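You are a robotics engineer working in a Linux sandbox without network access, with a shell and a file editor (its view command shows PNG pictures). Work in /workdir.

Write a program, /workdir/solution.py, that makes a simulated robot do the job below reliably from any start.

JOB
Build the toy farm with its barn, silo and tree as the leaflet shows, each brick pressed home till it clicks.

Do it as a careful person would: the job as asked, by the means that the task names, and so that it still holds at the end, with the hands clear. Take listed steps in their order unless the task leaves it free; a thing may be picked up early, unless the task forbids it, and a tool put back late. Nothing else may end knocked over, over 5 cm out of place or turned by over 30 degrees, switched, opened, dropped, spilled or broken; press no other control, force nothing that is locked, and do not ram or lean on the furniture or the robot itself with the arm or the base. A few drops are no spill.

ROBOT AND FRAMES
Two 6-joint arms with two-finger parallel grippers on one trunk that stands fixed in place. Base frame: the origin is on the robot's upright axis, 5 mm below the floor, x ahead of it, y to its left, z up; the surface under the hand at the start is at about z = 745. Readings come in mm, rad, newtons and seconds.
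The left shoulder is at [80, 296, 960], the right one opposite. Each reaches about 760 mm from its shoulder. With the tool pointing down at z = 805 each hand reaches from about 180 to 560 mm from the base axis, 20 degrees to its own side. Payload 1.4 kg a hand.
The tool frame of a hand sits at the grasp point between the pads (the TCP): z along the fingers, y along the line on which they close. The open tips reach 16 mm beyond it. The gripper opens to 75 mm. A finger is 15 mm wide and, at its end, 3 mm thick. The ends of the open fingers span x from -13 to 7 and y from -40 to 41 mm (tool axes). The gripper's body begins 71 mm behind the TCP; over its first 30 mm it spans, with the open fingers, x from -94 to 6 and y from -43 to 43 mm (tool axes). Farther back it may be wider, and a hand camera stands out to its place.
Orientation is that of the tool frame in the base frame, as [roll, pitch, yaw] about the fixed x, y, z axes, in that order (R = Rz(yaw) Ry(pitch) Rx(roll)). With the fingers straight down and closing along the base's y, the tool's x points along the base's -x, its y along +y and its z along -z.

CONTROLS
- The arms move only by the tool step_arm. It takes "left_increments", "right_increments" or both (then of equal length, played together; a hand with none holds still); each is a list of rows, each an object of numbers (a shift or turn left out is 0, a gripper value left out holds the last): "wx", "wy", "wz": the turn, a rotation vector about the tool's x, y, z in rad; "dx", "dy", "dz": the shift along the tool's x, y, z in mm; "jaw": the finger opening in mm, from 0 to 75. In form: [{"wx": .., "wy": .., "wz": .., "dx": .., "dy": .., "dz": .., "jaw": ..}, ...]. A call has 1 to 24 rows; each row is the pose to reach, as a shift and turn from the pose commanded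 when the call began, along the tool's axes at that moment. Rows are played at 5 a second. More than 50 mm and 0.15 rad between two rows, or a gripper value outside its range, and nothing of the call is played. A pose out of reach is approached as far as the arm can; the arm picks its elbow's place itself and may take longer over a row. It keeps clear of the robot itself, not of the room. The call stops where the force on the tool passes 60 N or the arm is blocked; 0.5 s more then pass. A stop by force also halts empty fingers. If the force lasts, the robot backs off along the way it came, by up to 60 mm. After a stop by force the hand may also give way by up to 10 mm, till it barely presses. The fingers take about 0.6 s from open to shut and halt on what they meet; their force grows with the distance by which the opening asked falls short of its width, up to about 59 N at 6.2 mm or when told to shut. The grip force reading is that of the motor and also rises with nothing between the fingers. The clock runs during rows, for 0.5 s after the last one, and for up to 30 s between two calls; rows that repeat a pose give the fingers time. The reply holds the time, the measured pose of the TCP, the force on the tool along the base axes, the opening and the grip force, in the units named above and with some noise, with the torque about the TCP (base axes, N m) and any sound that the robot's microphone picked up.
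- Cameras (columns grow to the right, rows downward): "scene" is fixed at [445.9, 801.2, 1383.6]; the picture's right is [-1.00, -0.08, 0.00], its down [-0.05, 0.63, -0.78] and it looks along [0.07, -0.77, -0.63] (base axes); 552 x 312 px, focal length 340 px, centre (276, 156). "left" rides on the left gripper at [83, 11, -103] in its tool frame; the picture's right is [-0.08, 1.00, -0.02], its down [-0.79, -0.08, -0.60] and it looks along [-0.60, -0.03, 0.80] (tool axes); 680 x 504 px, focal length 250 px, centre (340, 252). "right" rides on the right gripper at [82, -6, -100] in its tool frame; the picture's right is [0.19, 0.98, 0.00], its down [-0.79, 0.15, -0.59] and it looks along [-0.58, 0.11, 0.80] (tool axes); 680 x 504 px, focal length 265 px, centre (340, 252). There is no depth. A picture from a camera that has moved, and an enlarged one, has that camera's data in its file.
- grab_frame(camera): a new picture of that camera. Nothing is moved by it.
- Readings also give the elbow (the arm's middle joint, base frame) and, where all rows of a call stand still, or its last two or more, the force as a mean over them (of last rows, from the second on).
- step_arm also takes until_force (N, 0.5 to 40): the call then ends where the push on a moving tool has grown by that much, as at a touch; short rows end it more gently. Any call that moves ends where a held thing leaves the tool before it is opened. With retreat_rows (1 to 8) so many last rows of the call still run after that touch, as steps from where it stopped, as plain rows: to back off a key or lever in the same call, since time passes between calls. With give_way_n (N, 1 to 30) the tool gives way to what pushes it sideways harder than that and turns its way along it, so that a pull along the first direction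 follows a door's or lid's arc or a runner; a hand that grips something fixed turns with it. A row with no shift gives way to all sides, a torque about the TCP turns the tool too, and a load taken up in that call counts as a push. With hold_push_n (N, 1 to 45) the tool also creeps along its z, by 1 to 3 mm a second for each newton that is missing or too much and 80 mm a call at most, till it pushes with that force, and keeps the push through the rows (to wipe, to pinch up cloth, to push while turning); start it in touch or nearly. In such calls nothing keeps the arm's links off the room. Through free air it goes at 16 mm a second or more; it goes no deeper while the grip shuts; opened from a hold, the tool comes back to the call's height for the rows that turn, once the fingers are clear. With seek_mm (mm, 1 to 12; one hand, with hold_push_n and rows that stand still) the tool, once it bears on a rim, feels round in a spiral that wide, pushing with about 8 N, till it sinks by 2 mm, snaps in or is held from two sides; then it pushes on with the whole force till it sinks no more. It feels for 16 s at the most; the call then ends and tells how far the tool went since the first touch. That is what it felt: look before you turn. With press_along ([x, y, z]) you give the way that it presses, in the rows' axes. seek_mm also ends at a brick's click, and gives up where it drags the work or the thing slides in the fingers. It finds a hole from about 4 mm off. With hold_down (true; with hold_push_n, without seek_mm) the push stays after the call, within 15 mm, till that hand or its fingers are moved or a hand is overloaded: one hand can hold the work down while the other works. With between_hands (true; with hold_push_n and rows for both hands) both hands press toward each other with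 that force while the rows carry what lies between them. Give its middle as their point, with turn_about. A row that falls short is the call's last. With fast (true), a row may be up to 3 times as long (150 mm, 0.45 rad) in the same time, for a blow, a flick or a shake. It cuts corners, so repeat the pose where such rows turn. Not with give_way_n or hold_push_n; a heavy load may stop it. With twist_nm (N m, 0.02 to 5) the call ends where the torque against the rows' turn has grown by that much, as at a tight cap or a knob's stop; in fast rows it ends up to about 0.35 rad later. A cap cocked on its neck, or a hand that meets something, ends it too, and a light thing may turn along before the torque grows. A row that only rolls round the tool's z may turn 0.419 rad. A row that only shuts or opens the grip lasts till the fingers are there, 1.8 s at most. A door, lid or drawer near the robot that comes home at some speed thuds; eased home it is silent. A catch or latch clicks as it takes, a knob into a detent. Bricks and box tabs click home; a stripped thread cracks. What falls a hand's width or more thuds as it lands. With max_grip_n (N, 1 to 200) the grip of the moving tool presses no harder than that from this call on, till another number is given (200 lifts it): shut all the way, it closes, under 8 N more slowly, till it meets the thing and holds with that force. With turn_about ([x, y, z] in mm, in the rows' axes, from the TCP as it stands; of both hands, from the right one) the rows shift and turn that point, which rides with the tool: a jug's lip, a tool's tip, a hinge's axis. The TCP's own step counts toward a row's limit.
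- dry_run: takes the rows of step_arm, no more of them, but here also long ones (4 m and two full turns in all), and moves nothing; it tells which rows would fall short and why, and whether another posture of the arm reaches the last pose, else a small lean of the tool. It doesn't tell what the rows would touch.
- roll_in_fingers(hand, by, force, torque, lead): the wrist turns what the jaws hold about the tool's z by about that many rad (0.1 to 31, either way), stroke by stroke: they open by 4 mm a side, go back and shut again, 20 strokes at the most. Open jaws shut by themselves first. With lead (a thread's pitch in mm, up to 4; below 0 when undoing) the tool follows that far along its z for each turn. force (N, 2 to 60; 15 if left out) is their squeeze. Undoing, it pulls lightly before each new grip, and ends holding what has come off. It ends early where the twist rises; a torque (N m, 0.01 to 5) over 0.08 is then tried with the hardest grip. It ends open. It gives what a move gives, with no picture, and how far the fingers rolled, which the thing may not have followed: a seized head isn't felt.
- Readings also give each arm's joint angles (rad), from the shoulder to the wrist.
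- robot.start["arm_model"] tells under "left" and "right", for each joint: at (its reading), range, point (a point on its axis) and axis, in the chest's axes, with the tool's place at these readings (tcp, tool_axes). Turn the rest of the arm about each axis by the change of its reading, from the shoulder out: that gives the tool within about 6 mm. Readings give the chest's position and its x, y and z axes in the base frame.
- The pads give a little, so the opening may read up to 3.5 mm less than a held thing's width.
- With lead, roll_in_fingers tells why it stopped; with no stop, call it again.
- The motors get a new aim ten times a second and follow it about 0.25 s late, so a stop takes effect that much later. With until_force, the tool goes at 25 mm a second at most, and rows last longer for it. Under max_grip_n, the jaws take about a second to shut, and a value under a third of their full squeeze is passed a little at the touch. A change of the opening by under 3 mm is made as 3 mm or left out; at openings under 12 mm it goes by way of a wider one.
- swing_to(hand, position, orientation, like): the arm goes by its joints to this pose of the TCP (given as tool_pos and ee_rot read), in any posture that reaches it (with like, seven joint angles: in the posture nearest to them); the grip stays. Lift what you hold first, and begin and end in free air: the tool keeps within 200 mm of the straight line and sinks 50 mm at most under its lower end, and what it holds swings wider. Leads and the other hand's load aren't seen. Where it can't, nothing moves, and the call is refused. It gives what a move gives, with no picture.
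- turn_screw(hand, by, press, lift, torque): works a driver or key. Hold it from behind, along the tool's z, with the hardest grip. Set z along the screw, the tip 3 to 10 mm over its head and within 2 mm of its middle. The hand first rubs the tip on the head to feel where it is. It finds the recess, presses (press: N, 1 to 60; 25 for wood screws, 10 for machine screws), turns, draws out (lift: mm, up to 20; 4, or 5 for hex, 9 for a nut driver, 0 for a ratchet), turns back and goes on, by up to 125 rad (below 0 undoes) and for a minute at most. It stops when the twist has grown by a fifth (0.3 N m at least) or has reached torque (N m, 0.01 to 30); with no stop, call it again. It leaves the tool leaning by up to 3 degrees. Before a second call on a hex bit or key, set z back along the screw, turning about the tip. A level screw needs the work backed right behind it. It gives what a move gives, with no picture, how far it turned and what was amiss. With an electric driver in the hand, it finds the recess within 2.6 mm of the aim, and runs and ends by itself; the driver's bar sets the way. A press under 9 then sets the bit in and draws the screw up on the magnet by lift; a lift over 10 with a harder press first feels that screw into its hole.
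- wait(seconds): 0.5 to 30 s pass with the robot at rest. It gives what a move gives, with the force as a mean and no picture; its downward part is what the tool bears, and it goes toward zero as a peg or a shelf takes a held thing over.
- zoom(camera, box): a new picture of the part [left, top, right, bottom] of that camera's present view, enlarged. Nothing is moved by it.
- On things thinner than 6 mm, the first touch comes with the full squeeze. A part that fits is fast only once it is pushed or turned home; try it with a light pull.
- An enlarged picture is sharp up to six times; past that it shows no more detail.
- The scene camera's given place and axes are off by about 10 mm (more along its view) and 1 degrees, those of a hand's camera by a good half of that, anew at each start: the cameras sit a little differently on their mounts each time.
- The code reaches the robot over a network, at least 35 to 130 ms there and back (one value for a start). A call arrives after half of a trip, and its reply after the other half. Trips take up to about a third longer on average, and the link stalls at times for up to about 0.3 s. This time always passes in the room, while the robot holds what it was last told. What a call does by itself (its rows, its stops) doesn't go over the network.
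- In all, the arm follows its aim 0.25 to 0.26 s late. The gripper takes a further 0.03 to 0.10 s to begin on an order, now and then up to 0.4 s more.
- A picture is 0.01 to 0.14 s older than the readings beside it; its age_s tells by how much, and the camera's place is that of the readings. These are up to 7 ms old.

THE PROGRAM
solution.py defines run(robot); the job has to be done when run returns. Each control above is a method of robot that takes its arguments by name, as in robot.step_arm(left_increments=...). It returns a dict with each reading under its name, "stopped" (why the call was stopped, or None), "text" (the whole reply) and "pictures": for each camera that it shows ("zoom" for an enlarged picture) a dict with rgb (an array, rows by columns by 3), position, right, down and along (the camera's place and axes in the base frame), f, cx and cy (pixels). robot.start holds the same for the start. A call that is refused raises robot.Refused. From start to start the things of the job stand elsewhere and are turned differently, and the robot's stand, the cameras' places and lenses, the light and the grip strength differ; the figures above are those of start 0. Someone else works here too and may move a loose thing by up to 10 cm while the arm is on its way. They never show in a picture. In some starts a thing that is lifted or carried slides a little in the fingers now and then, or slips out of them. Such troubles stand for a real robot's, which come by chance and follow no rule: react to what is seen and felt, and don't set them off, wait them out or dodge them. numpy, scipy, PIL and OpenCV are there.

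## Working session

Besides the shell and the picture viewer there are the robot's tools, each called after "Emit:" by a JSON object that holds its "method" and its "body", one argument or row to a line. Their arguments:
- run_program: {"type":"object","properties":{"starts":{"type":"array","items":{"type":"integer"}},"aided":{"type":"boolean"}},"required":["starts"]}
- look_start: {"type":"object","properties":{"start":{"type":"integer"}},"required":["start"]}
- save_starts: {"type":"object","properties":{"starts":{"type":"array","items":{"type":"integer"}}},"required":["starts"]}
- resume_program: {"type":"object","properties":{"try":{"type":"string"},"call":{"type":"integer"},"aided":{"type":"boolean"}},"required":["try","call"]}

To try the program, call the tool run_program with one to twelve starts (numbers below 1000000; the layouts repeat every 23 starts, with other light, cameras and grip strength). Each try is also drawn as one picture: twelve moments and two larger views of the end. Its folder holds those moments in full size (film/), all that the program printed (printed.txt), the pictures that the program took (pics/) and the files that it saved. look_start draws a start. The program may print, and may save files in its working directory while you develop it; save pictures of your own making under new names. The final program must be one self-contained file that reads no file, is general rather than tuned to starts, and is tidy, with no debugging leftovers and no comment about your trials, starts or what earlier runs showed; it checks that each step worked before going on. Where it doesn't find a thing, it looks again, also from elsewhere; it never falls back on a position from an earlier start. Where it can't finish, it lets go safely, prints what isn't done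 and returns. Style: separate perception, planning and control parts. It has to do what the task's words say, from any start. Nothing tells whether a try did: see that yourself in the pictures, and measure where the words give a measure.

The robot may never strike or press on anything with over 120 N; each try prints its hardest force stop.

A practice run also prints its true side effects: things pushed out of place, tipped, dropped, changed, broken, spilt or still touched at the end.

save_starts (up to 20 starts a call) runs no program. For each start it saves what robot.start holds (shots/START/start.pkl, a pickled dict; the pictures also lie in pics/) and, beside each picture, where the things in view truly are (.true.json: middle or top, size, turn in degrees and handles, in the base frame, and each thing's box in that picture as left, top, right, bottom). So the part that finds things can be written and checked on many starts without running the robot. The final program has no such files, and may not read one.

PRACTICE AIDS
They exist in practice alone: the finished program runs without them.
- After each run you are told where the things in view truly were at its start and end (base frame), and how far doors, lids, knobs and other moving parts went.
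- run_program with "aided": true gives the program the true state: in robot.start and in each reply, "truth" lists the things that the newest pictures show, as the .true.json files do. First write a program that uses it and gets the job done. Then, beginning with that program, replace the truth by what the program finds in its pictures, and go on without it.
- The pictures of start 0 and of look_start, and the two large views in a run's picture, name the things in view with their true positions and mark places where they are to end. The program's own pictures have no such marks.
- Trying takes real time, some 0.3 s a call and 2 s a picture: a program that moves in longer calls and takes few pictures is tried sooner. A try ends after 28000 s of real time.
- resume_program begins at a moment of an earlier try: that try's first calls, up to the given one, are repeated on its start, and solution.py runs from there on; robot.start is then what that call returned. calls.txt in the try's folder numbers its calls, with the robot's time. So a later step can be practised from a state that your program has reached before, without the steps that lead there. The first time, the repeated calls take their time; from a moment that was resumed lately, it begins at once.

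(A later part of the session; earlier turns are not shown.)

View /workdir/view/scene_0.png

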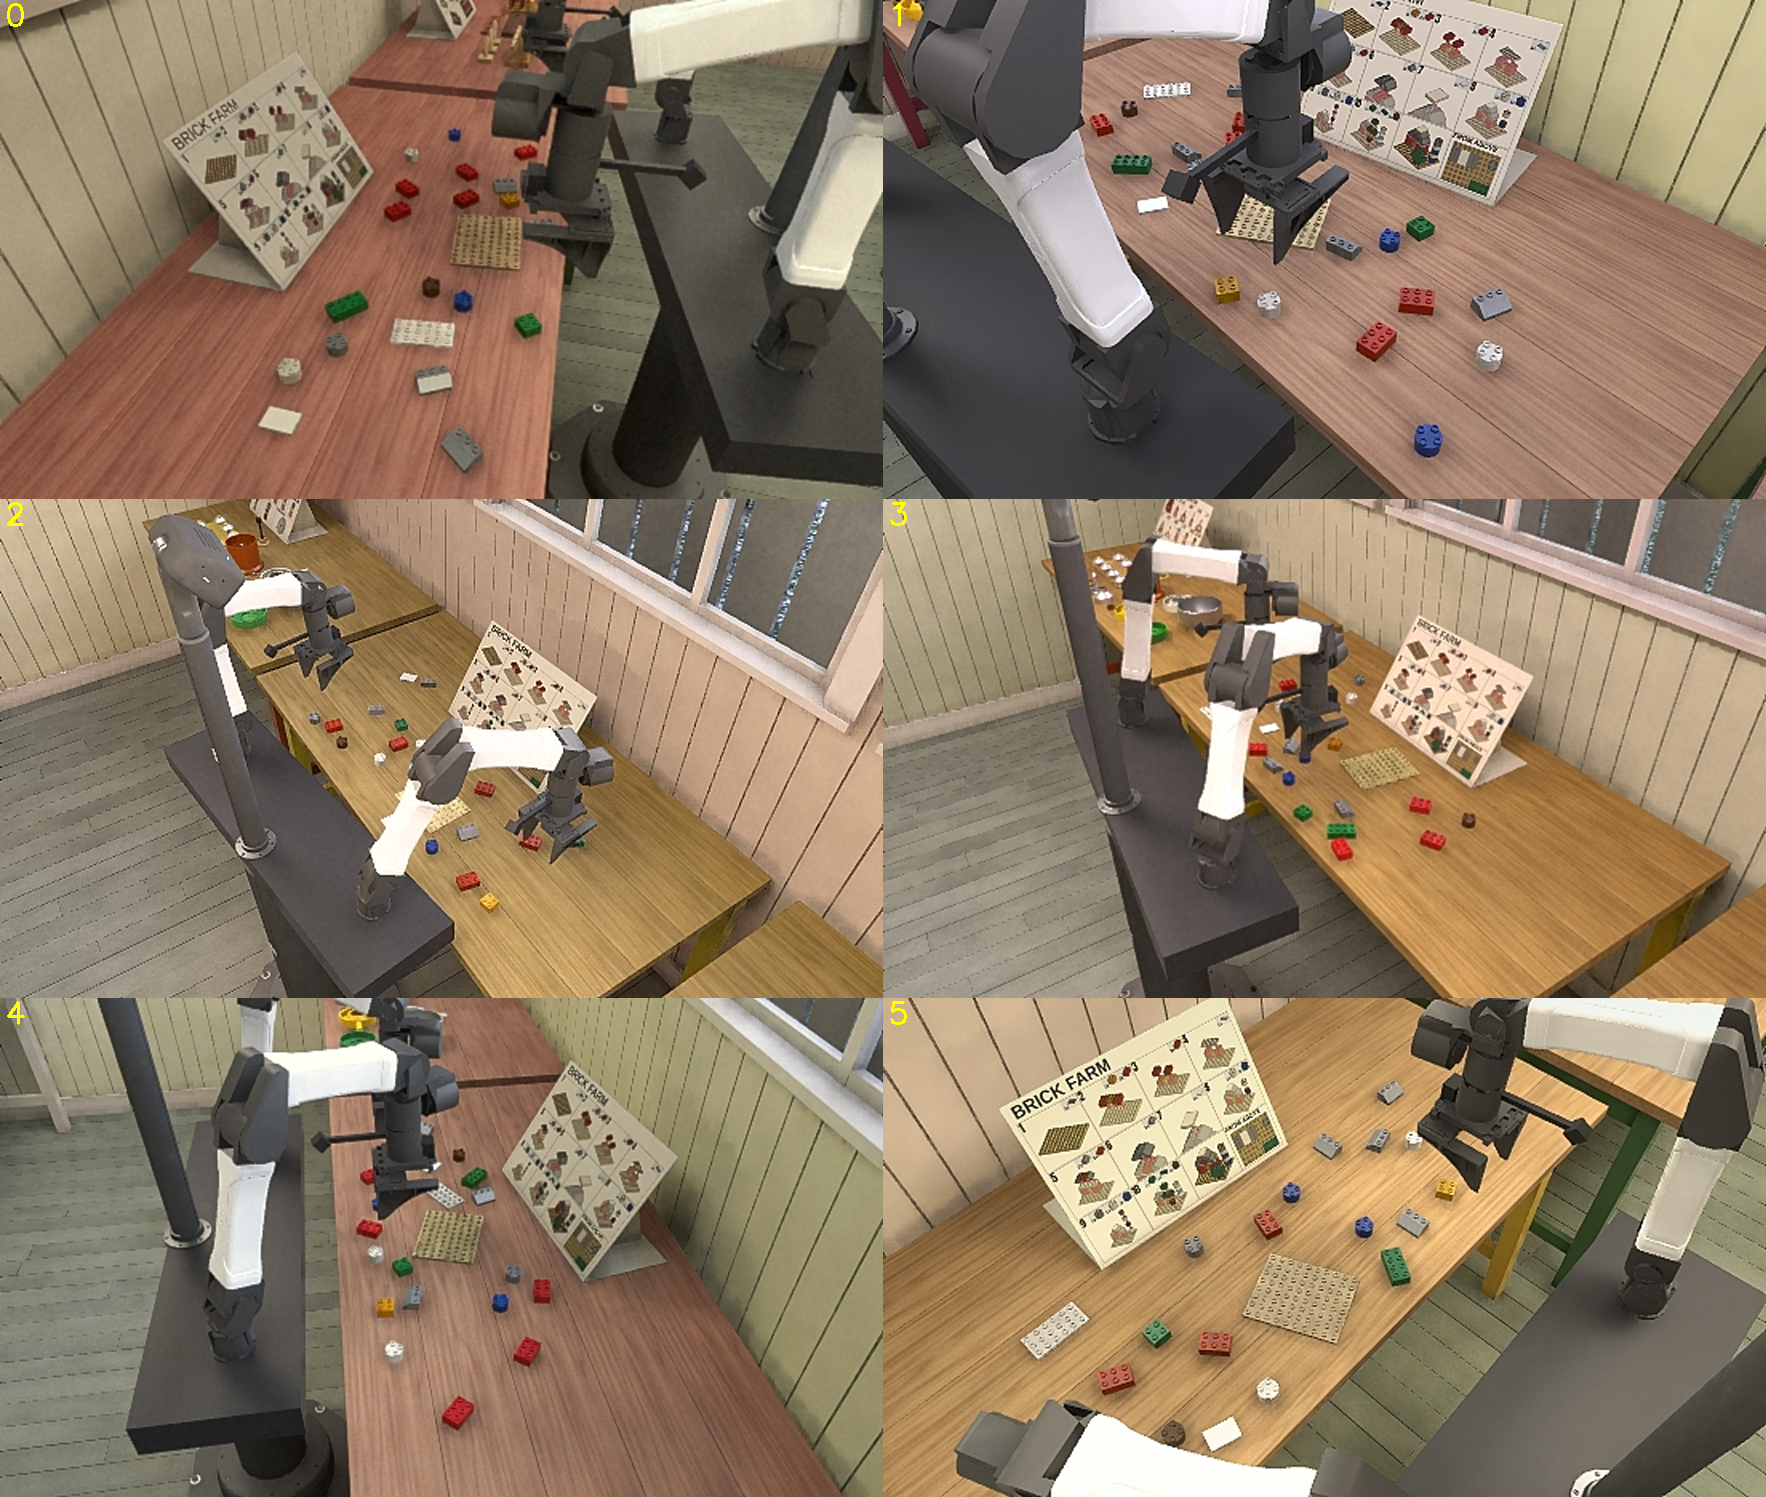

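```bash
cd /workdir && cat > solution.py <<'E'
import numpy as np, cv2, time
def run(robot):
    t=time.time()
    r=robot.zoom(camera='scene',box=[60,0,270,175])
    p=r['pictures']['zoom']
    print(r['text'], {k:(v if k!='rgb' else v.shape) for k,v in p.items()}, r.keys())
    for box in ([70,50,162,102],[85,90,177,142],[100,120,192,172],[160,0,252,52],[160,40,252,92],[165,75,257,127],[110,25,202,77]):
        r=robot.zoom(camera='scene',box=box)
        p=r['pictures']['zoom']
        print(time.time()-t,r['clock'] if 'clock' in r else None,{k:(v if k!='rgb' else v.shape) for k,v in p.items()})
    r=robot.zoom(camera='left',box=[200,150,400,350])
    p=r['pictures']['zoom']
    print(r['text'], {k:(v if k!='rgb' else v.shape) for k,v in p.items()})
    r=robot.grab_frame(camera='left')
    print(r['text'],r.keys())
    r=robot.step_arm(left_increments=[{'dz':-10}])
    print(r['text'],r.keys(),r['pictures'].keys())
    r=robot.dry_run(left_increments=[{'dx':-300,'dz':200},{'dx':-500,'dz':200},{'dx':-600,'dz':200}])
    print(r['text'],r.keys())
    r=robot.wait(seconds=0.5)
    print(r['text'],r.keys())
    print(dir(robot))
E
```

```text
(no output)
```

Emit:
{"method": "run_program", "body": {
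  "starts": [5]
}}

```text
start 5: the program ran to its end; ended at 3 s after 13 calls; force stops 0; side effects: none; picture: runs/004_start5/film.png
truly, at the start (base frame, mm): beige base plate middle [475.0, -15.0, 755.0], turned -157.0 degrees; red two-by-three brick middle [582.0, 280.0, 761.0], turned -117.0 degrees; red two-by-three brick middle [619.0, -82.0, 761.0], turned 163.0 degrees; yellow two-by-two brick middle [434.0, -356.0, 761.0], turned -68.0 degrees; red two-by-three brick middle [530.0, -498.0, 761.0], turned 136.0 degrees; red two-by-three brick middle [515.0, 140.0, 761.0], turned -142.0 degrees; white three-by-six building plate middle [723.0, 291.0, 755.0], turned -91.0 degrees; red two-by-three brick middle [425.0, 407.0, 761.0], turned -120.0 degrees; grey two-by-three sloped brick middle [671.0, -491.0, 761.0], turned 178.0 degrees; grey two-by-three sloped brick middle [667.0, -292.0, 761.0], turned 90.0 degrees; grey two-by-three sloped brick middle [432.0, -255.0, 761.0], turned 91.0 degrees; grey two-by-three sloped brick middle [606.0, -371.0, 761.0], turned 17.0 degrees; white two-by-three building tile middle [403.0, 231.0, 753.0], turned 72.0 degrees; blue round brick middle [637.0, -160.0, 761.0], turned -173.0 degrees; white round brick middle [398.0, 141.0, 761.0], turned 179.0 degrees; blue round brick middle [489.0, -189.0, 761.0], turned 73.0 degrees
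truly, at the end (base frame, mm): beige base plate middle [475.0, -15.0, 755.0], turned -157.0 degrees; red two-by-three brick middle [582.0, 280.0, 761.0], turned -117.0 degrees; red two-by-three brick middle [619.0, -82.0, 761.0], turned 163.0 degrees; yellow two-by-two brick middle [434.0, -356.0, 761.0], turned -68.0 degrees; red two-by-three brick middle [530.0, -498.0, 761.0], turned 136.0 degrees; red two-by-three brick middle [515.0, 140.0, 761.0], turned -142.0 degrees; white three-by-six building plate middle [723.0, 291.0, 755.0], turned -91.0 degrees; red two-by-three brick middle [425.0, 407.0, 761.0], turned -120.0 degrees; grey two-by-three sloped brick middle [671.0, -491.0, 761.0], turned 178.0 degrees; grey two-by-three sloped brick middle [667.0, -292.0, 761.0], turned 90.0 degrees; grey two-by-three sloped brick middle [432.0, -255.0, 761.0], turned 91.0 degrees; grey two-by-three sloped brick middle [606.0, -371.0, 761.0], turned 17.0 degrees; white two-by-three building tile middle [403.0, 231.0, 753.0], turned 72.0 degrees; blue round brick middle [637.0, -160.0, 761.0], turned -173.0 degrees; white round brick middle [398.0, 141.0, 761.0], turned 179.0 degrees; blue round brick middle [489.0, -189.0, 761.0], turned 73.0 degrees
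 allow a turn about the tool's z of: [1.745, -2.443]
chest position: [-0.1, -0.0, 960.0]
chest axes: [[1.0, 0.0, 0.0], [0.0, 1.0, 0.0], [0.0, 0.0, 1.0]] dict_keys(['stopped', 'text', 'clock', 'left_tool_pos', 'left_ee_rot', 'left_ft_force', 'left_ft_torque', 'left_opening', 'left_gripper_force', 'left_joint angles', 'left_elbow', 'right_tool_pos', 'right_ee_rot', 'right_ft_force', 'right_ft_torque', 'right_opening', 'right_gripper_force', 'right_joint angles', 'right_elbow', "left joints allow a turn about the tool's z of", 'chest position', 'chest axes', 'pictures']) dict_keys([])
left hand would fall short: row 1, 2, 3 (row 1: joint 4 at its end (1 is at the shoulder); short by 80.0 mm and 0.0 rad; no clear posture reaches the last pose from here) dict_keys(['stopped', 'text', 'left hand would fall short', 'pictures'])
clock: 3.0
left_tool_pos: [298.1, 405.1, 971.0]
left_ee_rot: [3.126, -0.009, -3.133]
left_ft_force: [-2.1, 0.6, -1.4]
left_mean force: [-1.32, -0.18, -1.37]
left_ft_torque: [0.04, -0.03, -0.02]
left_opening: 75.0
left_gripper_force: 0.1
left_joint angles: [-0.347, 0.113, 0.0, 1.742, 1.288, 1.588, -0.339]
left_elbow: [107.1, 317.0, 1222.1]
right_tool_pos: [315.5, -236.6, 1006.2]
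right_ee_rot: [3.135, 0.0, -3.14]
right_ft_force: [0.6, -0.1, -0.1]
right_mean force: [0.17, -0.07, 0.13]
right_ft_torque: [0.03, 0.0, 0.0]
right_opening: 75.0
right_gripper_force: 0.0
right_joint angles: [0.206, 0.133, 0.0, 1.581, 1.428, 1.564, 0.204]
right_elbow: [114.2, -289.0, 1222.0]
chest position: [-0.1, -0.0, 960.0]
chest axes: [[1.0, 0.0, 0.0], [0.0, 1.0, 0.0], [0.0, 0.0, 1.0]] dict_keys(['stopped', 'text', 'clock', 'left_tool_pos', 'left_ee_rot', 'left_ft_force', 'left_mean force', 'left_ft_torque', 'left_opening', 'left_gripper_force', 'left_joint angles', 'left_elbow', 'right_tool_pos', 'right_ee_rot', 'right_ft_force', 'right_mean force', 'right_ft_torque', 'right_opening', 'right_gripper_force', 'right_joint angles', 'right_elbow', 'chest position', 'chest axes', 'pictures'])
['Refused', '__class__', '__copy__', '__deepcopy__', '__delattr__', '__dict__', '__dir__', '__doc__', '__eq__', '__firstlineno__', '__format__', '__ge__', '__getattr__', '__getattribute__', '__getstate__', '__gt__', '__hash__', '__init__', '__init_subclass__', '__le__', '__lt__', '__module__', '__ne__', '__new__', '__reduce__', '__reduce_ex__', '__repr__', '__setattr__', '__sizeof__', '__static_attributes__', '__str__', '__subclasshook__', '__weakref__', '_answer', '_n', 'start']
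```

```bash
cd /workdir && ls runs/004_start5 runs/004_start5/*/; cat runs/004_start5/calls.txt; head -c 3500 runs/004_start5/printed.txt
```

```text
runs/004_start5:
calls.txt
film
film.png
pics
printed.txt
solution.py

runs/004_start5/film/:
00_0s.png
01_0s.png
02_0s.png
03_0s.png
04_0s.png
05_0s.png
06_3s.png
07_3s.png
08_3s.png
09_3s.png
10_3s.png
11_3s.png

runs/004_start5/pics/:
000_left.json
000_left.png
000_right.json
000_right.png
000_scene.json
000_scene.png
001_zoom.json
001_zoom.png
002_zoom.json
002_zoom.png
003_zoom.json
003_zoom.png
004_zoom.json
004_zoom.png
005_zoom.json
005_zoom.png
006_zoom.json
006_zoom.png
007_zoom.json
007_zoom.png
008_zoom.json
008_zoom.png
009_zoom.json
009_zoom.png
010_left.json
010_left.png
1 0.1 s zoom
2 0.2 s zoom
3 0.3 s zoom
4 0.4 s zoom
5 0.5 s zoom
6 0.6 s zoom
7 0.7 s zoom
8 0.7 s zoom
9 0.8 s zoom
10 1.1 s grab_frame
11 1.9 s step_arm
12 1.9 s dry_run
13 3.0 s wait
1.78 times; it has an f, cx and cy of its own {'position': array([  61.6,  404.9, 1713.1]), 'right': array([-0.7425, -0.6698,  0.    ]), 'down': array([-0.5447,  0.6038, -0.582 ]), 'along': array([ 0.3898, -0.4322, -0.8132]), 'f': 764.1, 'cx': 473.9, 'cy': 278.1, 'age_s': 0.053, 'rgb': (312, 552, 3)} dict_keys(['stopped', 'text', '1.78 times; it has an f, cx and cy of its own', 'pictures'])
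1.1283717155456543 None {'position': array([  61.6,  404.9, 1713.1]), 'right': array([-0.7425, -0.6698,  0.    ]), 'down': array([-0.5447,  0.6038, -0.582 ]), 'along': array([ 0.3898, -0.4322, -0.8132]), 'f': 2571.6, 'cx': 1236.0, 'cy': 636.0, 'age_s': 0.03, 'rgb': (312, 552, 3)}
1.589566946029663 None {'position': array([  61.6,  404.9, 1713.1]), 'right': array([-0.7425, -0.6698,  0.    ]), 'down': array([-0.5447,  0.6038, -0.582 ]), 'along': array([ 0.3898, -0.4322, -0.8132]), 'f': 2571.6, 'cx': 1146.0, 'cy': 396.0, 'age_s': 0.03, 'rgb': (312, 552, 3)}
2.0862717628479004 None {'position': array([  61.6,  404.9, 1713.1]), 'right': array([-0.7425, -0.6698,  0.    ]), 'down': array([-0.5447,  0.6038, -0.582 ]), 'along': array([ 0.3898, -0.4322, -0.8132]), 'f': 2571.6, 'cx': 1056.0, 'cy': 216.0, 'age_s': 0.03, 'rgb': (312, 552, 3)}
2.549297571182251 None {'position': array([  61.6,  404.9, 1713.1]), 'right': array([-0.7425, -0.6698,  0.    ]), 'down': array([-0.5447,  0.6038, -0.582 ]), 'along': array([ 0.3898, -0.4322, -0.8132]), 'f': 2571.6, 'cx': 696.0, 'cy': 936.0, 'age_s': 0.043, 'rgb': (312, 552, 3)}
3.0497403144836426 None {'position': array([  61.6,  404.9, 1713.1]), 'right': array([-0.7425, -0.6698,  0.    ]), 'down': array([-0.5447,  0.6038, -0.582 ]), 'along': array([ 0.3898, -0.4322, -0.8132]), 'f': 2571.6, 'cx': 696.0, 'cy': 696.0, 'age_s': 0.033, 'rgb': (312, 552, 3)}
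3.5870275497436523 None {'position': array([  61.6,  404.9, 1713.1]), 'right': array([-0.7425, -0.6698,  0.    ]), 'down': array([-0.5447,  0.6038, -0.582 ]), 'along': array([ 0.3898, -0.4322, -0.8132]), 'f': 2571.6, 'cx': 666.0, 'cy': 486.0, 'age_s': 0.023, 'rgb': (312, 552, 3)}
4.1446123123168945 None {'position': array([  61.6,  404.9, 1713.1]), 'right': array([-0.7425, -0.6698,  0.    ]), 'down': array([-0.5447,  0.6038, -0.582 ]), 'along': array([ 0.3898, -0.4322, -0.8132]), 'f': 2571.6, 'cx': 996.0, 'cy': 786.0, 'age_s': 0.036, 'rgb': (312, 552, 3)}
2.52 times; it has an f, cx and cy of its own {'position': array([ 215.8,  408.8, 1067.5]), 'right': array([ 0.088 ,  0.9956, -0.0321]), 'down': array([ 0.8166, -0.0537,  0.5747]), 'along': array([ 0.5705, -0.0768, -0.8177]), 'f': 787.7, 'cx': 440.8, 'cy': 257.0, 'age_s': 0.043, 'rgb': (504, 680, 3)}
taken dict_keys(['stopped', 'text', 'taken', 'pictures'])
clock: 1.9
left_tool_pos: [298.1, 405.2, 971.0]
left_ee_rot: [3.126, -0.009, -3.133]
left_ft_force: [-1.5, -0.9, -1.7]
left_ft_torque: [0.01, -0.06, -0.02]
left_opening: 75.0
left_gripper_force: 0.1
left_joint angles: [-0.349, 0.113, 0.0, 1.742, 1.288, 1.588, -0.339]
left_elbow: [107.1, 317.0, 1222.1]
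right_tool_pos: [315.5, -236.6, 1006.2]
right_ee_rot: [3.135, 0.0, -3.14]
right_ft_force: [-0.5, 0.6, -0.8]
right_ft_torque: [-0.02, -0.01, 0.01]
right_opening: 75.0
right_gripper_force: 0.1
right_joint angles: [0.206, 0.133, 0.0, 1.581, 1.428, 1.564, 0.204]
right_elbow: [114.2, -289.0, 1222.0]
left joints allow a turn about the tool's z of: [1.745, -2.443]
chest position: [-0.1, -0.0, 960.0]
chest axes: [[1.0, 0.0, 0.0], [0.0, 1.0, 0.0], [0.0, 0.0, 1.0]] dict_keys(['stoppe
```

```bash
cd /workdir && cat > dev/mos.py <<'E'
import cv2,numpy as np,json
can=np.zeros((1100,1700,3),np.uint8)
for i in range(1,9):
    im=cv2.imread(f'runs/004_start5/pics/{i:03d}_zoom.png'); j=json.load(open(f'runs/004_start5/pics/{i:03d}_zoom.json'))
    s=2571.6/j['f']
    M=np.array([[s,0,276*6-j['cx']*s],[0,s,156*6-j['cy']*s]])
    w=cv2.warpAffine(im,M,(1700,1100),flags=cv2.INTER_CUBIC); m=cv2.warpAffine(np.ones(im.shape[:2],np.uint8),M,(1700,1100),flags=cv2.INTER_NEAREST)
    can[m>0]=w[m>0]
cv2.imwrite('view/mos.png',can[:,400:1600])
E
python3 dev/mos.py
```

```text
(no output)
```

View /workdir/view/mos.png

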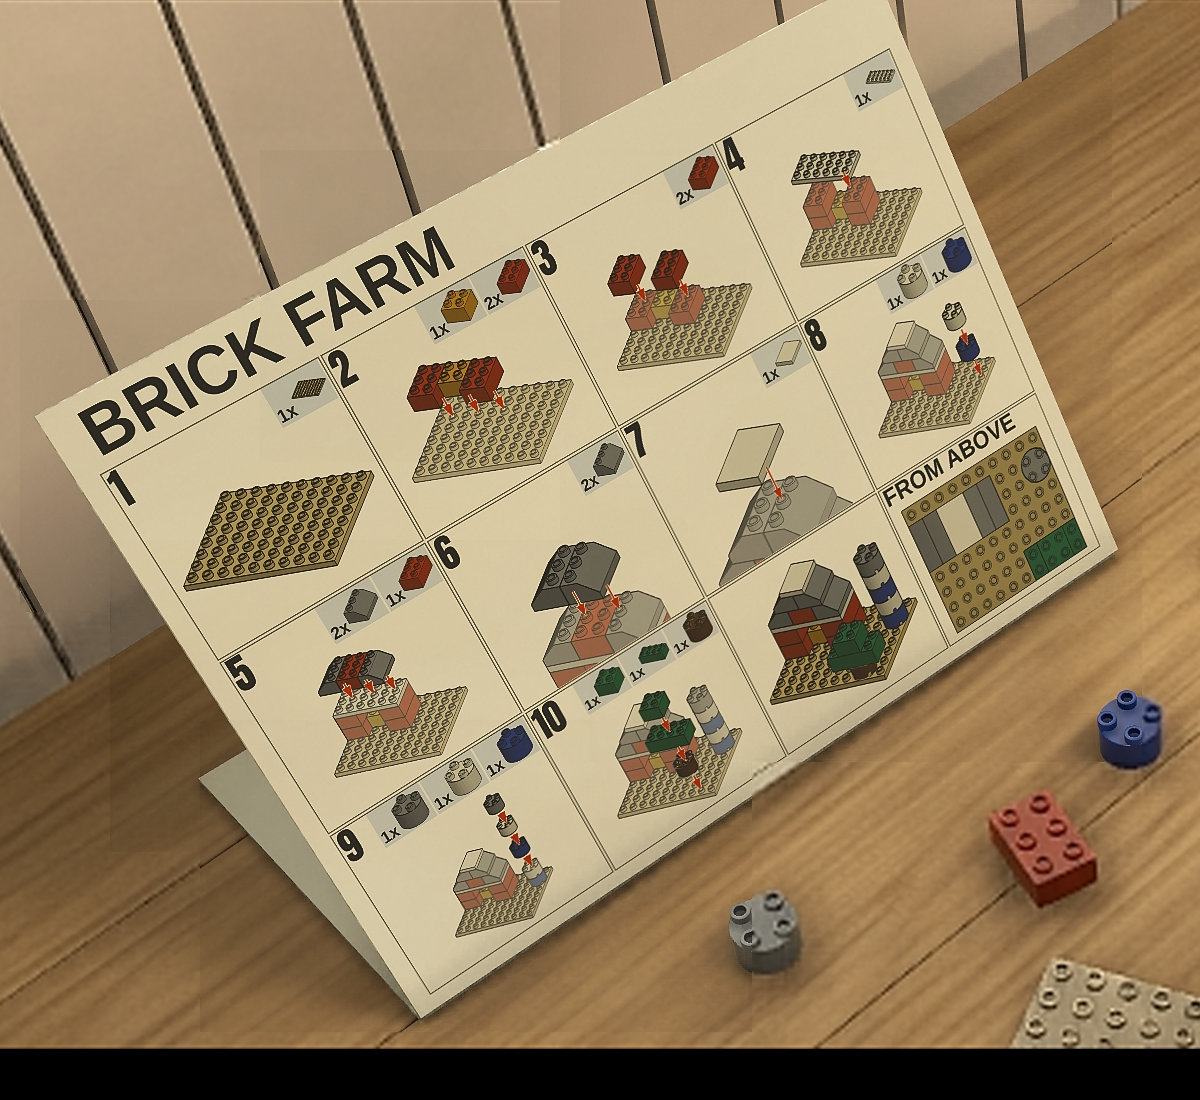

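```bash
cd /workdir && python3 - <<'E'
import cv2,numpy as np
im=cv2.imread('view/mos.png')
src=np.float32([[101,475],[890,49],[1101,548],[431,994]])
dst=np.float32([[10,10],[1610,10],[1610,1060],[10,1060]])
H=cv2.getPerspectiveTransform(src,dst)
cv2.imwrite('view/rect.png',cv2.warpPerspective(im,H,(1620,1070),flags=cv2.INTER_CUBIC))
E
```

```text
(no output)
```

View /workdir/view/rect.png

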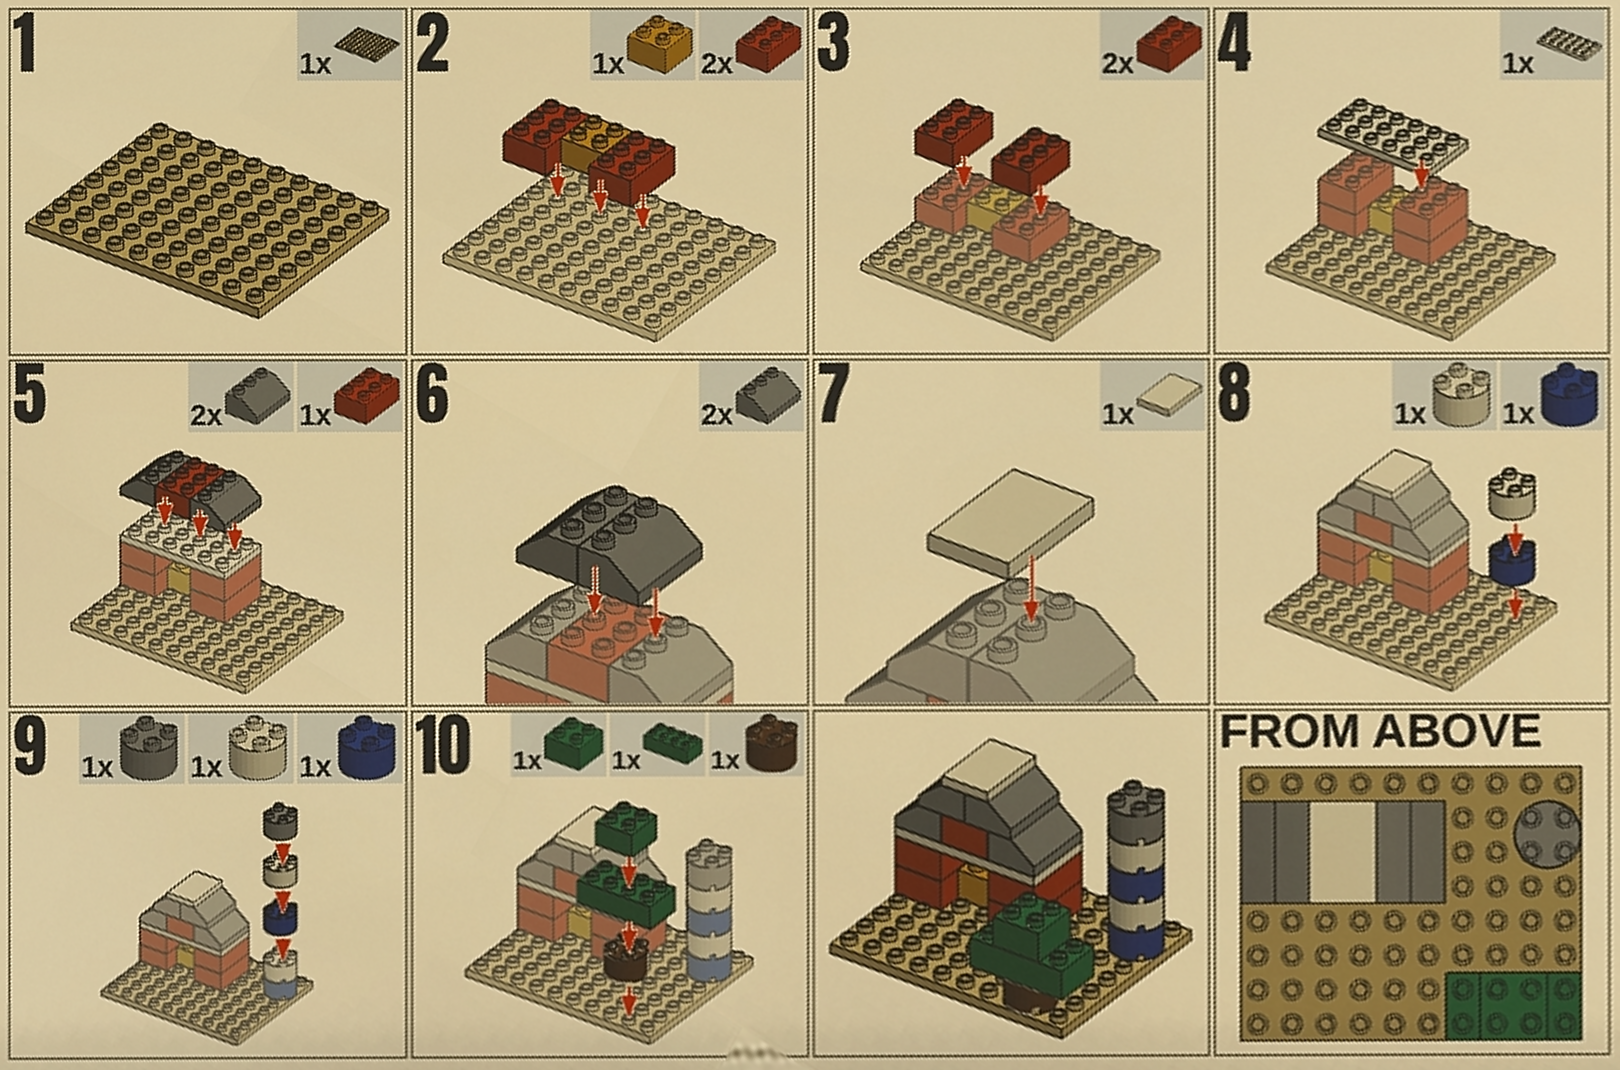

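```bash
cd /workdir && python3 -c "import matplotlib" ; python3 -c "import mujoco"; python3 -c "import torch"; python3 -c "import sklearn"; python3 -c "import numba"; which gcc g++ cc; python3 -c "import cv2,scipy,numpy;print(cv2.__version__,scipy.__version__,numpy.__version__)"; cat > dev/lay.py <<'E'
import json,pickle,numpy as np,cv2
tiles=[]
for s in range(23):
    d=pickle.load(open(f'/workdir/shots/{s}/start.pkl','rb'))
    th={}
    for c in ('scene','left','right'):
        for t in json.load(open(f'/workdir/shots/{s}/pics/000_{c}.true.json'))['things']:
            th[(t['name'],tuple(t['centre']))]=t
    z=list(th.values())[0]['foot_top_z'][0]
    sc=0.27
    W,H=int(1400*sc),int(900*sc)
    u,v=np.meshgrid(np.arange(W),np.arange(H))
    P=np.stack([1000-v/sc,700-u/sc,np.full(u.shape,z)],-1)
    best=None
    for ss in (s,s+23):
        if ss>=40: continue
        p=pickle.load(open(f'/workdir/shots/{ss}/start.pkl','rb'))['pictures']['scene']
        if best is None or p['position'][0]>best['position'][0]: best=p
    p=best
    Q=(P-p['position'])@np.stack([p['right'],p['down'],p['along']],1)
    im=cv2.remap(p['rgb'][...,::-1].copy(),(Q[...,0]/Q[...,2]*p['f']+p['cx']).astype('f'),(Q[...,1]/Q[...,2]*p['f']+p['cy']).astype('f'),cv2.INTER_LINEAR)
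    px=lambda x,y:(int((700-y)*sc),int((1000-x)*sc))
    for sy in(300,-300):
        cv2.circle(im,px(60,sy),int(490*sc),(0,255,0),1); cv2.circle(im,px(60,sy),int(650*sc),(255,255,0),1)
    ds=[]
    for t in th.values():
        cv2.circle(im,px(*t['centre'][:2]),2,(255,0,255),-1)
        ds.append(min(np.hypot(t['centre'][0]-60,t['centre'][1]-sy) for sy in(300,-300)))
    C=np.array([t['centre'][:2] for t in th.values()][1:]); D=np.linalg.norm(C[:,None]-C,axis=2)+np.eye(len(C))*999
    b=[t for t in th.values() if 'base' in t['name']][0]['centre']
    print(s,'plate d',[int(np.hypot(b[0]-60,b[1]-sy)) for sy in(300,-300)],np.sort(ds).astype(int),'mind',int(D.min()))
    cv2.putText(im,str(s),(5,20),0,.7,(0,255,255),2); tiles.append(im)
tiles+= [tiles[0]*0]*2
cv2.imwrite('view/lay.png',np.vstack([np.hstack(tiles[i:i+5]) for i in range(0,25,5)]))
E
python3 dev/lay.py
```

```text
4.12.0 1.16.1 2.3.5
0 plate d [508, 454] [308 340 347 354 408 429 440 441 441 454 476 501 562 567 591 645] mind 58
1 plate d [599, 472] [278 288 320 326 406 418 439 442 472 491 502 502 586 618 635 712] mind 70
2 plate d [498, 413] [246 259 272 309 311 356 360 413 425 440 447 457 505 589 625 648] mind 71
3 plate d [611, 598] [271 301 301 344 351 352 389 396 407 421 485 503 523 538 598 626] mind 61
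4 plate d [467, 540] [256 285 294 306 317 349 355 371 403 422 455 467 485 486 515 574] mind 56
5 plate d [521, 503] [349 373 374 378 380 443 482 503 510 522 550 593 600 607 640 663] mind 80
6 plate d [410, 554] [271 295 335 344 360 368 381 396 406 410 417 438 464 498 504 596] mind 87
7 plate d [480, 573] [271 314 317 329 336 365 372 412 423 465 466 480 494 530 552 590] mind 63
8 plate d [428, 518] [221 264 280 345 356 361 378 381 399 416 428 463 520 561 586 622] mind 58
9 plate d [506, 601] [348 348 354 358 373 384 393 436 443 472 490 506 530 556 590 591] mind 63
10 plate d [461, 564] [269 270 362 392 399 408 453 461 467 474 512 549 567 569 596 660] mind 82
11 plate d [451, 527] [201 213 231 253 254 295 312 376 384 391 435 451 499 595 599 601] mind 57
12 plate d [448, 445] [232 332 341 359 374 378 409 445 484 497 519 528 530 547 572 594] mind 63
13 plate d [538, 555] [231 336 360 364 374 384 397 411 454 456 485 499 519 538 554 612] mind 61
14 plate d [479, 436] [307 349 425 434 436 439 451 456 513 522 529 571 572 603 633 642] mind 63
15 plate d [533, 590] [291 318 328 342 371 371 398 484 492 510 533 565 574 595 623 633] mind 73
16 plate d [623, 475] [277 285 309 315 320 369 387 414 415 417 460 475 479 493 545 621] mind 92
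17 plate d [520, 628] [345 345 357 369 400 412 422 443 473 520 558 589 590 621 658 665] mind 67
18 plate d [392, 553] [214 270 330 338 342 362 387 392 402 430 433 454 497 558 570 649] mind 58
19 plate d [406, 542] [235 272 310 317 332 358 382 387 406 423 433 442 510 522 535 566] mind 68
20 plate d [421, 598] [341 377 387 401 421 458 474 477 511 547 548 581 624 652 686 717] mind 64
21 plate d [530, 402] [261 270 301 314 325 350 373 397 402 421 437 456 500 523 524 576] mind 72
22 plate d [520, 636] [279 313 317 321 394 418 429 444 481 486 513 519 520 530 531 609] mind 56Traceback (most recent call last):
  File "<string>", line 1, in <module>
    import matplotlib
ModuleNotFoundError: No module named 'matplotlib'
Traceback (most recent call last):
  File "<string>", line 1, in <module>
    import torch
ModuleNotFoundError: No module named 'torch'
Traceback (most recent call last):
  File "<string>", line 1, in <module>
    import sklearn
ModuleNotFoundError: No module named 'sklearn'
Traceback (most recent call last):
  File "<string>", line 1, in <module>
    import numba
ModuleNotFoundError: No module named 'numba'
which: no gcc in (/usr/local/sbin:/usr/local/bin:/usr/sbin:/usr/bin:/sbin:/bin)
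which: no g++ in (/usr/local/sbin:/usr/local/bin:/usr/sbin:/usr/bin:/sbin:/bin)
which: no cc in (/usr/local/sbin:/usr/local/bin:/usr/sbin:/usr/bin:/sbin:/bin)
```

View /workdir/view/lay.png

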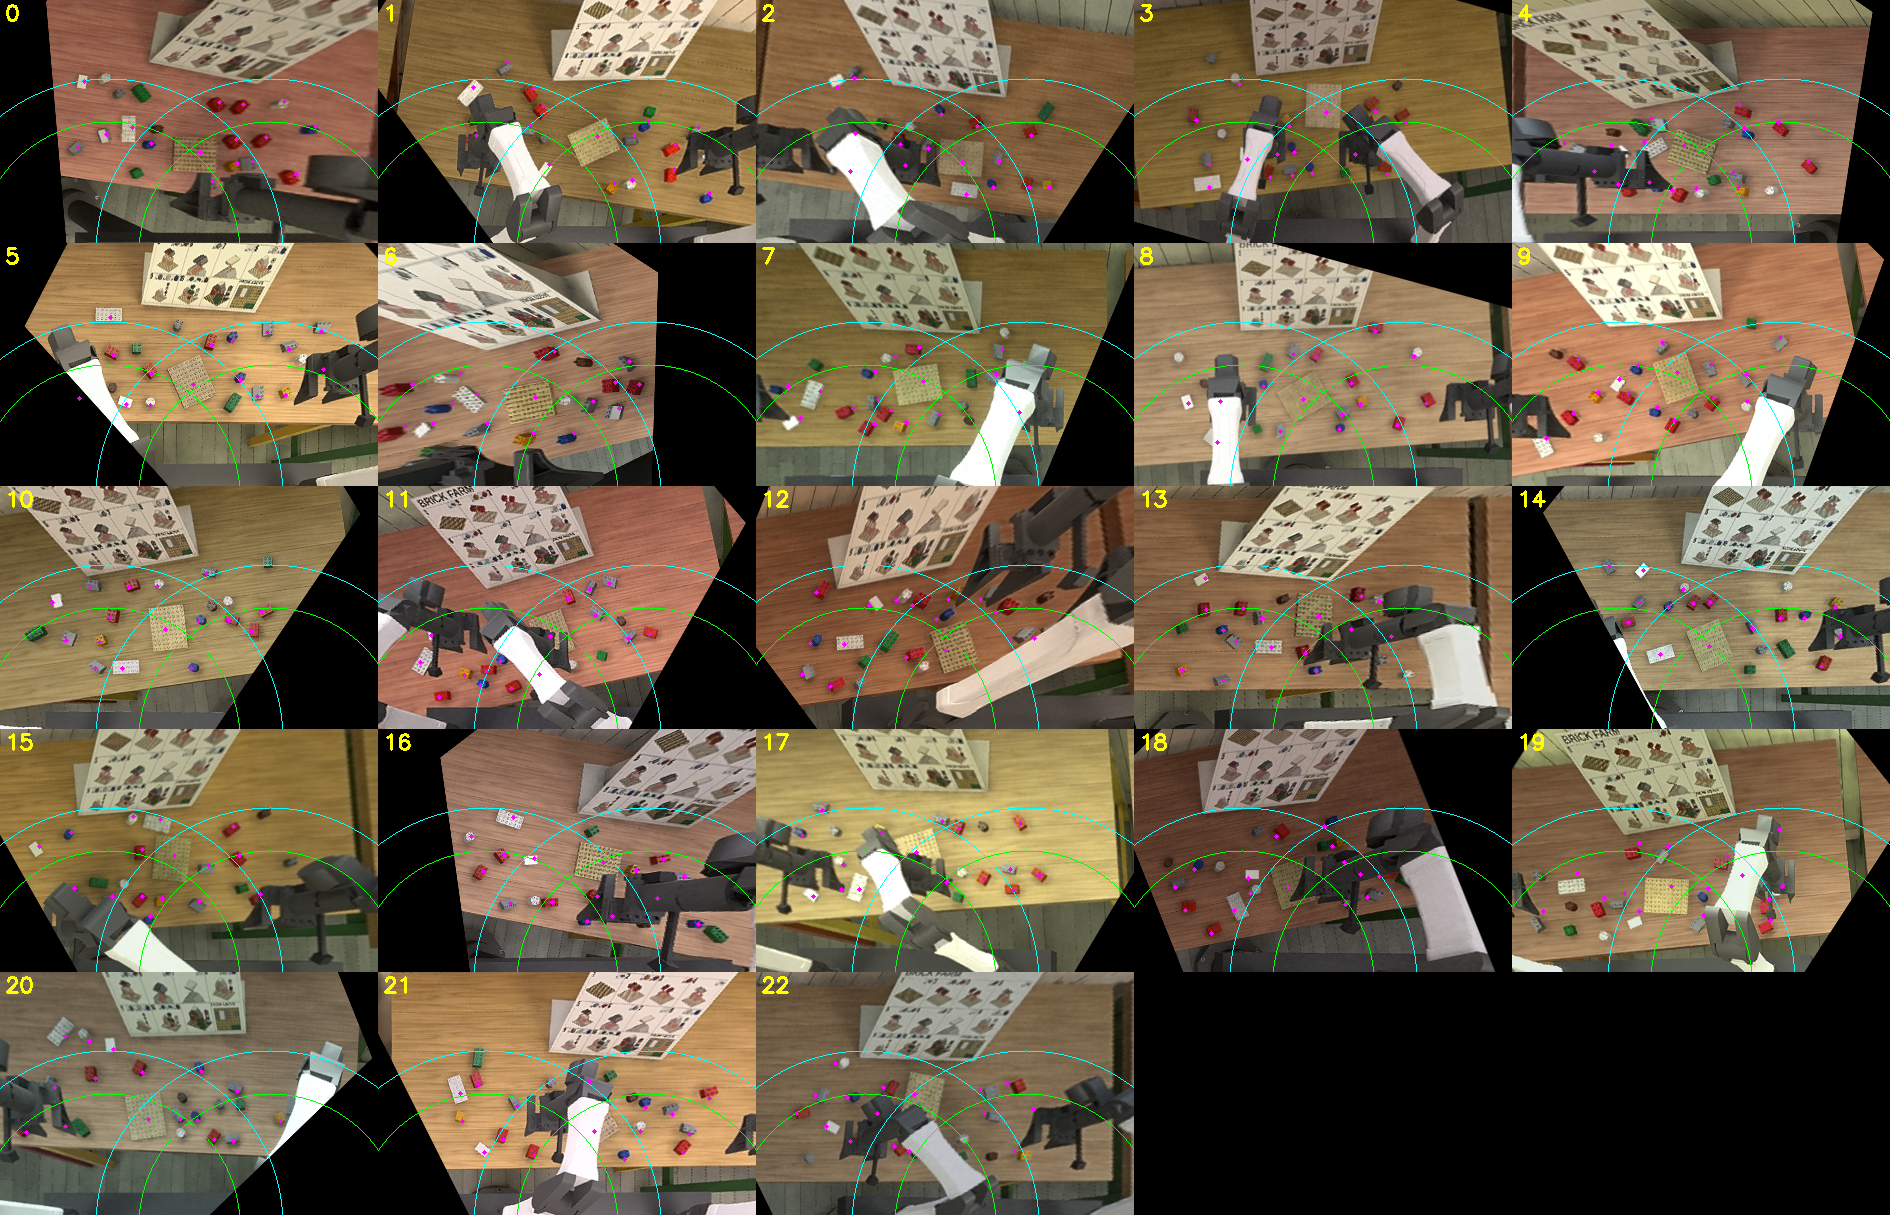

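```bash
cd /workdir && mkdir -p src exp && cat > exp/base.py <<'E'
import numpy as np, cv2, time, pickle
from scipy.spatial.transform import Rotation as Rot
def pose(R,p):
    T=np.eye(4);T[:3,:3]=R;T[:3,3]=p;return T
def rv(v): return Rot.from_rotvec(v).as_matrix()
def rvec(R): return Rot.from_matrix(R).as_rotvec()
def rz(a): return rv([0,0,a])
def ry(a): return rv([0,a,0])
inv=np.linalg.inv
DOWN=np.diag([-1.,1,-1])
def toolR(head,tilt): return rz(head)@ry(-tilt)@DOWN
J=[0,1,3,4,5,6]
class Kin:
    def __init__(s,start,side):
        m=start['arm_model'][side]; C=np.array(start['chest axes']).T; c=np.array(start['chest position'])
        s.q0=np.array(m['at'])[J]; s.rng=np.array(m['range'])[J]
        s.pt=np.array(m['point'])[J]@C.T+c; s.ax=np.array(m['axis'])[J]@C.T; s.ax/=np.linalg.norm(s.ax,axis=1)[:,None]
        s.T0=pose(Rot.from_matrix(C@np.array(m['tool_axes']).T).as_matrix(),C@np.array(m['tcp'])+c)
    def fk(s,q,jac=False):
        T=np.eye(4);A=[];P=[]
        for i in range(6):
            A.append(T[:3,:3]@s.ax[i]);P.append(T[:3,:3]@s.pt[i]+T[:3,3])
            R=rv(s.ax[i]*(q[i]-s.q0[i])); T=T@pose(R,s.pt[i]-R@s.pt[i])
        T=T@s.T0
        if not jac: return T
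        A=np.array(A);P=np.array(P)
        return T,np.vstack([np.cross(A,T[:3,3]-P).T,A.T])
    def ik(s,T,q):
        q=np.array(q,float)
        for _ in range(60):
            F,Jm=s.fk(q,True)
            e=np.r_[T[:3,3]-F[:3,3],200*rvec(T[:3,:3]@F[:3,:3].T)]
            if np.linalg.norm(e)<1e-3: break
            Jm[3:]*=200
            d=np.linalg.solve(Jm.T@Jm+np.eye(6)*4,Jm.T@e); d*=min(1,.3/np.abs(d).max())
            q=np.clip(q+d,s.rng[:,0],s.rng[:,1])
        return q,np.linalg.norm(e)
LOG=[]
class Arm:
    def __init__(s,robot,side):
        s.r=robot;s.side=side;s.k=Kin(robot.start,side) if 'arm_model' in robot.start else None;s.last=robot.start;s.cmd=s.T()
    def T(s): return pose(Rot.from_euler('xyz',s.last[s.side+'_ee_rot']).as_matrix(),s.last[s.side+'_tool_pos'])
    def q(s): return np.array(s.last[s.side+'_joint angles'])[J]
    def note(s,r,tag,kw=None):
        s.last=r; LOG.append(dict(tag=tag,side=s.side,cmd=s.cmd.copy(),kw=kw,r={k:v for k,v in r.items() if k!='pictures'}))
        T=s.T()
        extra=[l for l in r['text'].split('\n') if not l.startswith(('left_','right_','clock','chest','left joints','right joints'))]
        print(tag,s.side[0],r['clock'],'pos',T[:3,3],'err',np.round(T[:3,3]-s.cmd[:3,3],1),np.round(np.degrees(rvec(T[:3,:3]@s.cmd[:3,:3].T)),1),'F',r[s.side+'_ft_force'],'jaw',r[s.side+'_opening'],r[s.side+'_gripper_force'],r['stopped'] or '',extra or '')
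    def swing(s,T,tag='swing'):
        r=s.r.swing_to(hand=s.side,position=T[:3,3].tolist(),orientation=Rot.from_matrix(T[:3,:3]).as_euler('xyz').tolist()); s.cmd=T.copy(); s.note(r,tag); return r
    def rows(s,Ts,jaw=None):
        out=[]
        for T in Ts:
            D=inv(s.cmd)@T; row=dict(zip(('wx','wy','wz','dx','dy','dz'),map(float,np.r_[rvec(D[:3,:3]),D[:3,3]])))
            if jaw is not None: row['jaw']=jaw
            out.append(row)
        return out
    def play(s,Ts,jaw=None,tag='play',**kw):
        r=s.r.step_arm(**{s.side+'_increments':s.rows(Ts,jaw)},**kw); s.cmd=Ts[-1].copy(); s.note(r,tag,kw); return r
    def go(s,T,step=30,hold=0,jaw=None,tag='go',**kw):
        D=inv(s.cmd)@T; w=rvec(D[:3,:3]); n=max(1,int(np.ceil(max(np.linalg.norm(D[:3,3])/step,np.linalg.norm(w)/.13))))
        Ts=[s.cmd@pose(rv(w*i/n),D[:3,3]*i/n) for i in range(1,n+1)]+[T]*hold
        for i in range(0,len(Ts),24): r=s.play(Ts[i:i+24],jaw,tag,**kw)
        return r
    def by(s,d,**kw):
        T=s.cmd.copy();T[:3,3]+=d; return s.go(T,**kw)
    def pic(s,box=None,cam=None,tag='pic'):
        cam=cam or s.side
        r=s.r.zoom(camera=cam,box=[float(b) for b in box]) if box is not None else s.r.grab_frame(camera=cam)
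        p=list(r['pictures'].values())[0]; LOG.append(dict(tag=tag,side=cam,pic=p,truth=r.get('truth'),T=s.T(),q=s.q())); return p
def proj(p,X):
    Q=(np.array(X)-p['position'])@np.stack([p['right'],p['down'],p['along']],1)
    return Q[...,:2]/Q[...,2:]*p['f']+[p['cx'],p['cy']]
def boxat(c,z,W=680,H=504):
    w,h=W/z/2,H/z/2; x=np.clip(c[0],w,W-w);y=np.clip(c[1],h,H-h); return [x-w,y-h,x+w,y+h]
def run(robot):
    np.set_printoptions(suppress=True,linewidth=200,precision=2)
    try: main(robot)
    finally: pickle.dump(LOG,open('log.pkl','wb'))
E
cat > exp/e1.py <<'E'
def main(robot):
    L=Arm(robot,'left');R=Arm(robot,'right')
    t0=time.time()
    sc=robot.start['pictures']['scene']
    # gripper shape from the other hand
    L.go(pose(toolR(0,0),[400,130,900]),hold=2)
    R.go(pose(toolR(np.pi/2,np.radians(40)),[400,-60,900]),hold=2)
    p=R.pic(); R.pic(boxat(proj(p,L.T()[:3,3]+[0,0,50]),2.5))
    L.go(L.cmd,jaw=32,hold=1); R.pic(boxat(proj(p,L.T()[:3,3]+[0,0,50]),2.5)); L.pic()
    L.go(pose(toolR(-np.pi/2,0),[400,130,900]),hold=2)
    R.pic(boxat(proj(p,L.T()[:3,3]+[0,0,50]),2.5))
    R.go(pose(toolR(0,0),[300,-300,950]))
    P=np.array([412,127,743.]); h=np.arctan2(127-300,412-60)
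    T=pose(toolR(h,0),P+[20,-10,40])
    L.go(T,jaw=48); p=L.pic(); bx=boxat(proj(p,P),2)
    L.note(robot.wait(seconds=1),'wait');L.note(robot.wait(seconds=3),'wait')
    L.pic(bx)
    for ax in range(3):
        for d in [1,1,1,1,1,1,-1,-1,-1,-1,-1,-1,-1,-1,2]:
            v=np.zeros(3);v[ax]=d*1.5
            L.by(rz(h)@v,tag=f'ax{ax}'); L.pic(bx)
    print(time.time()-t0)
E
cat exp/base.py exp/e1.py > solution.py
```

```text
(no output)
```

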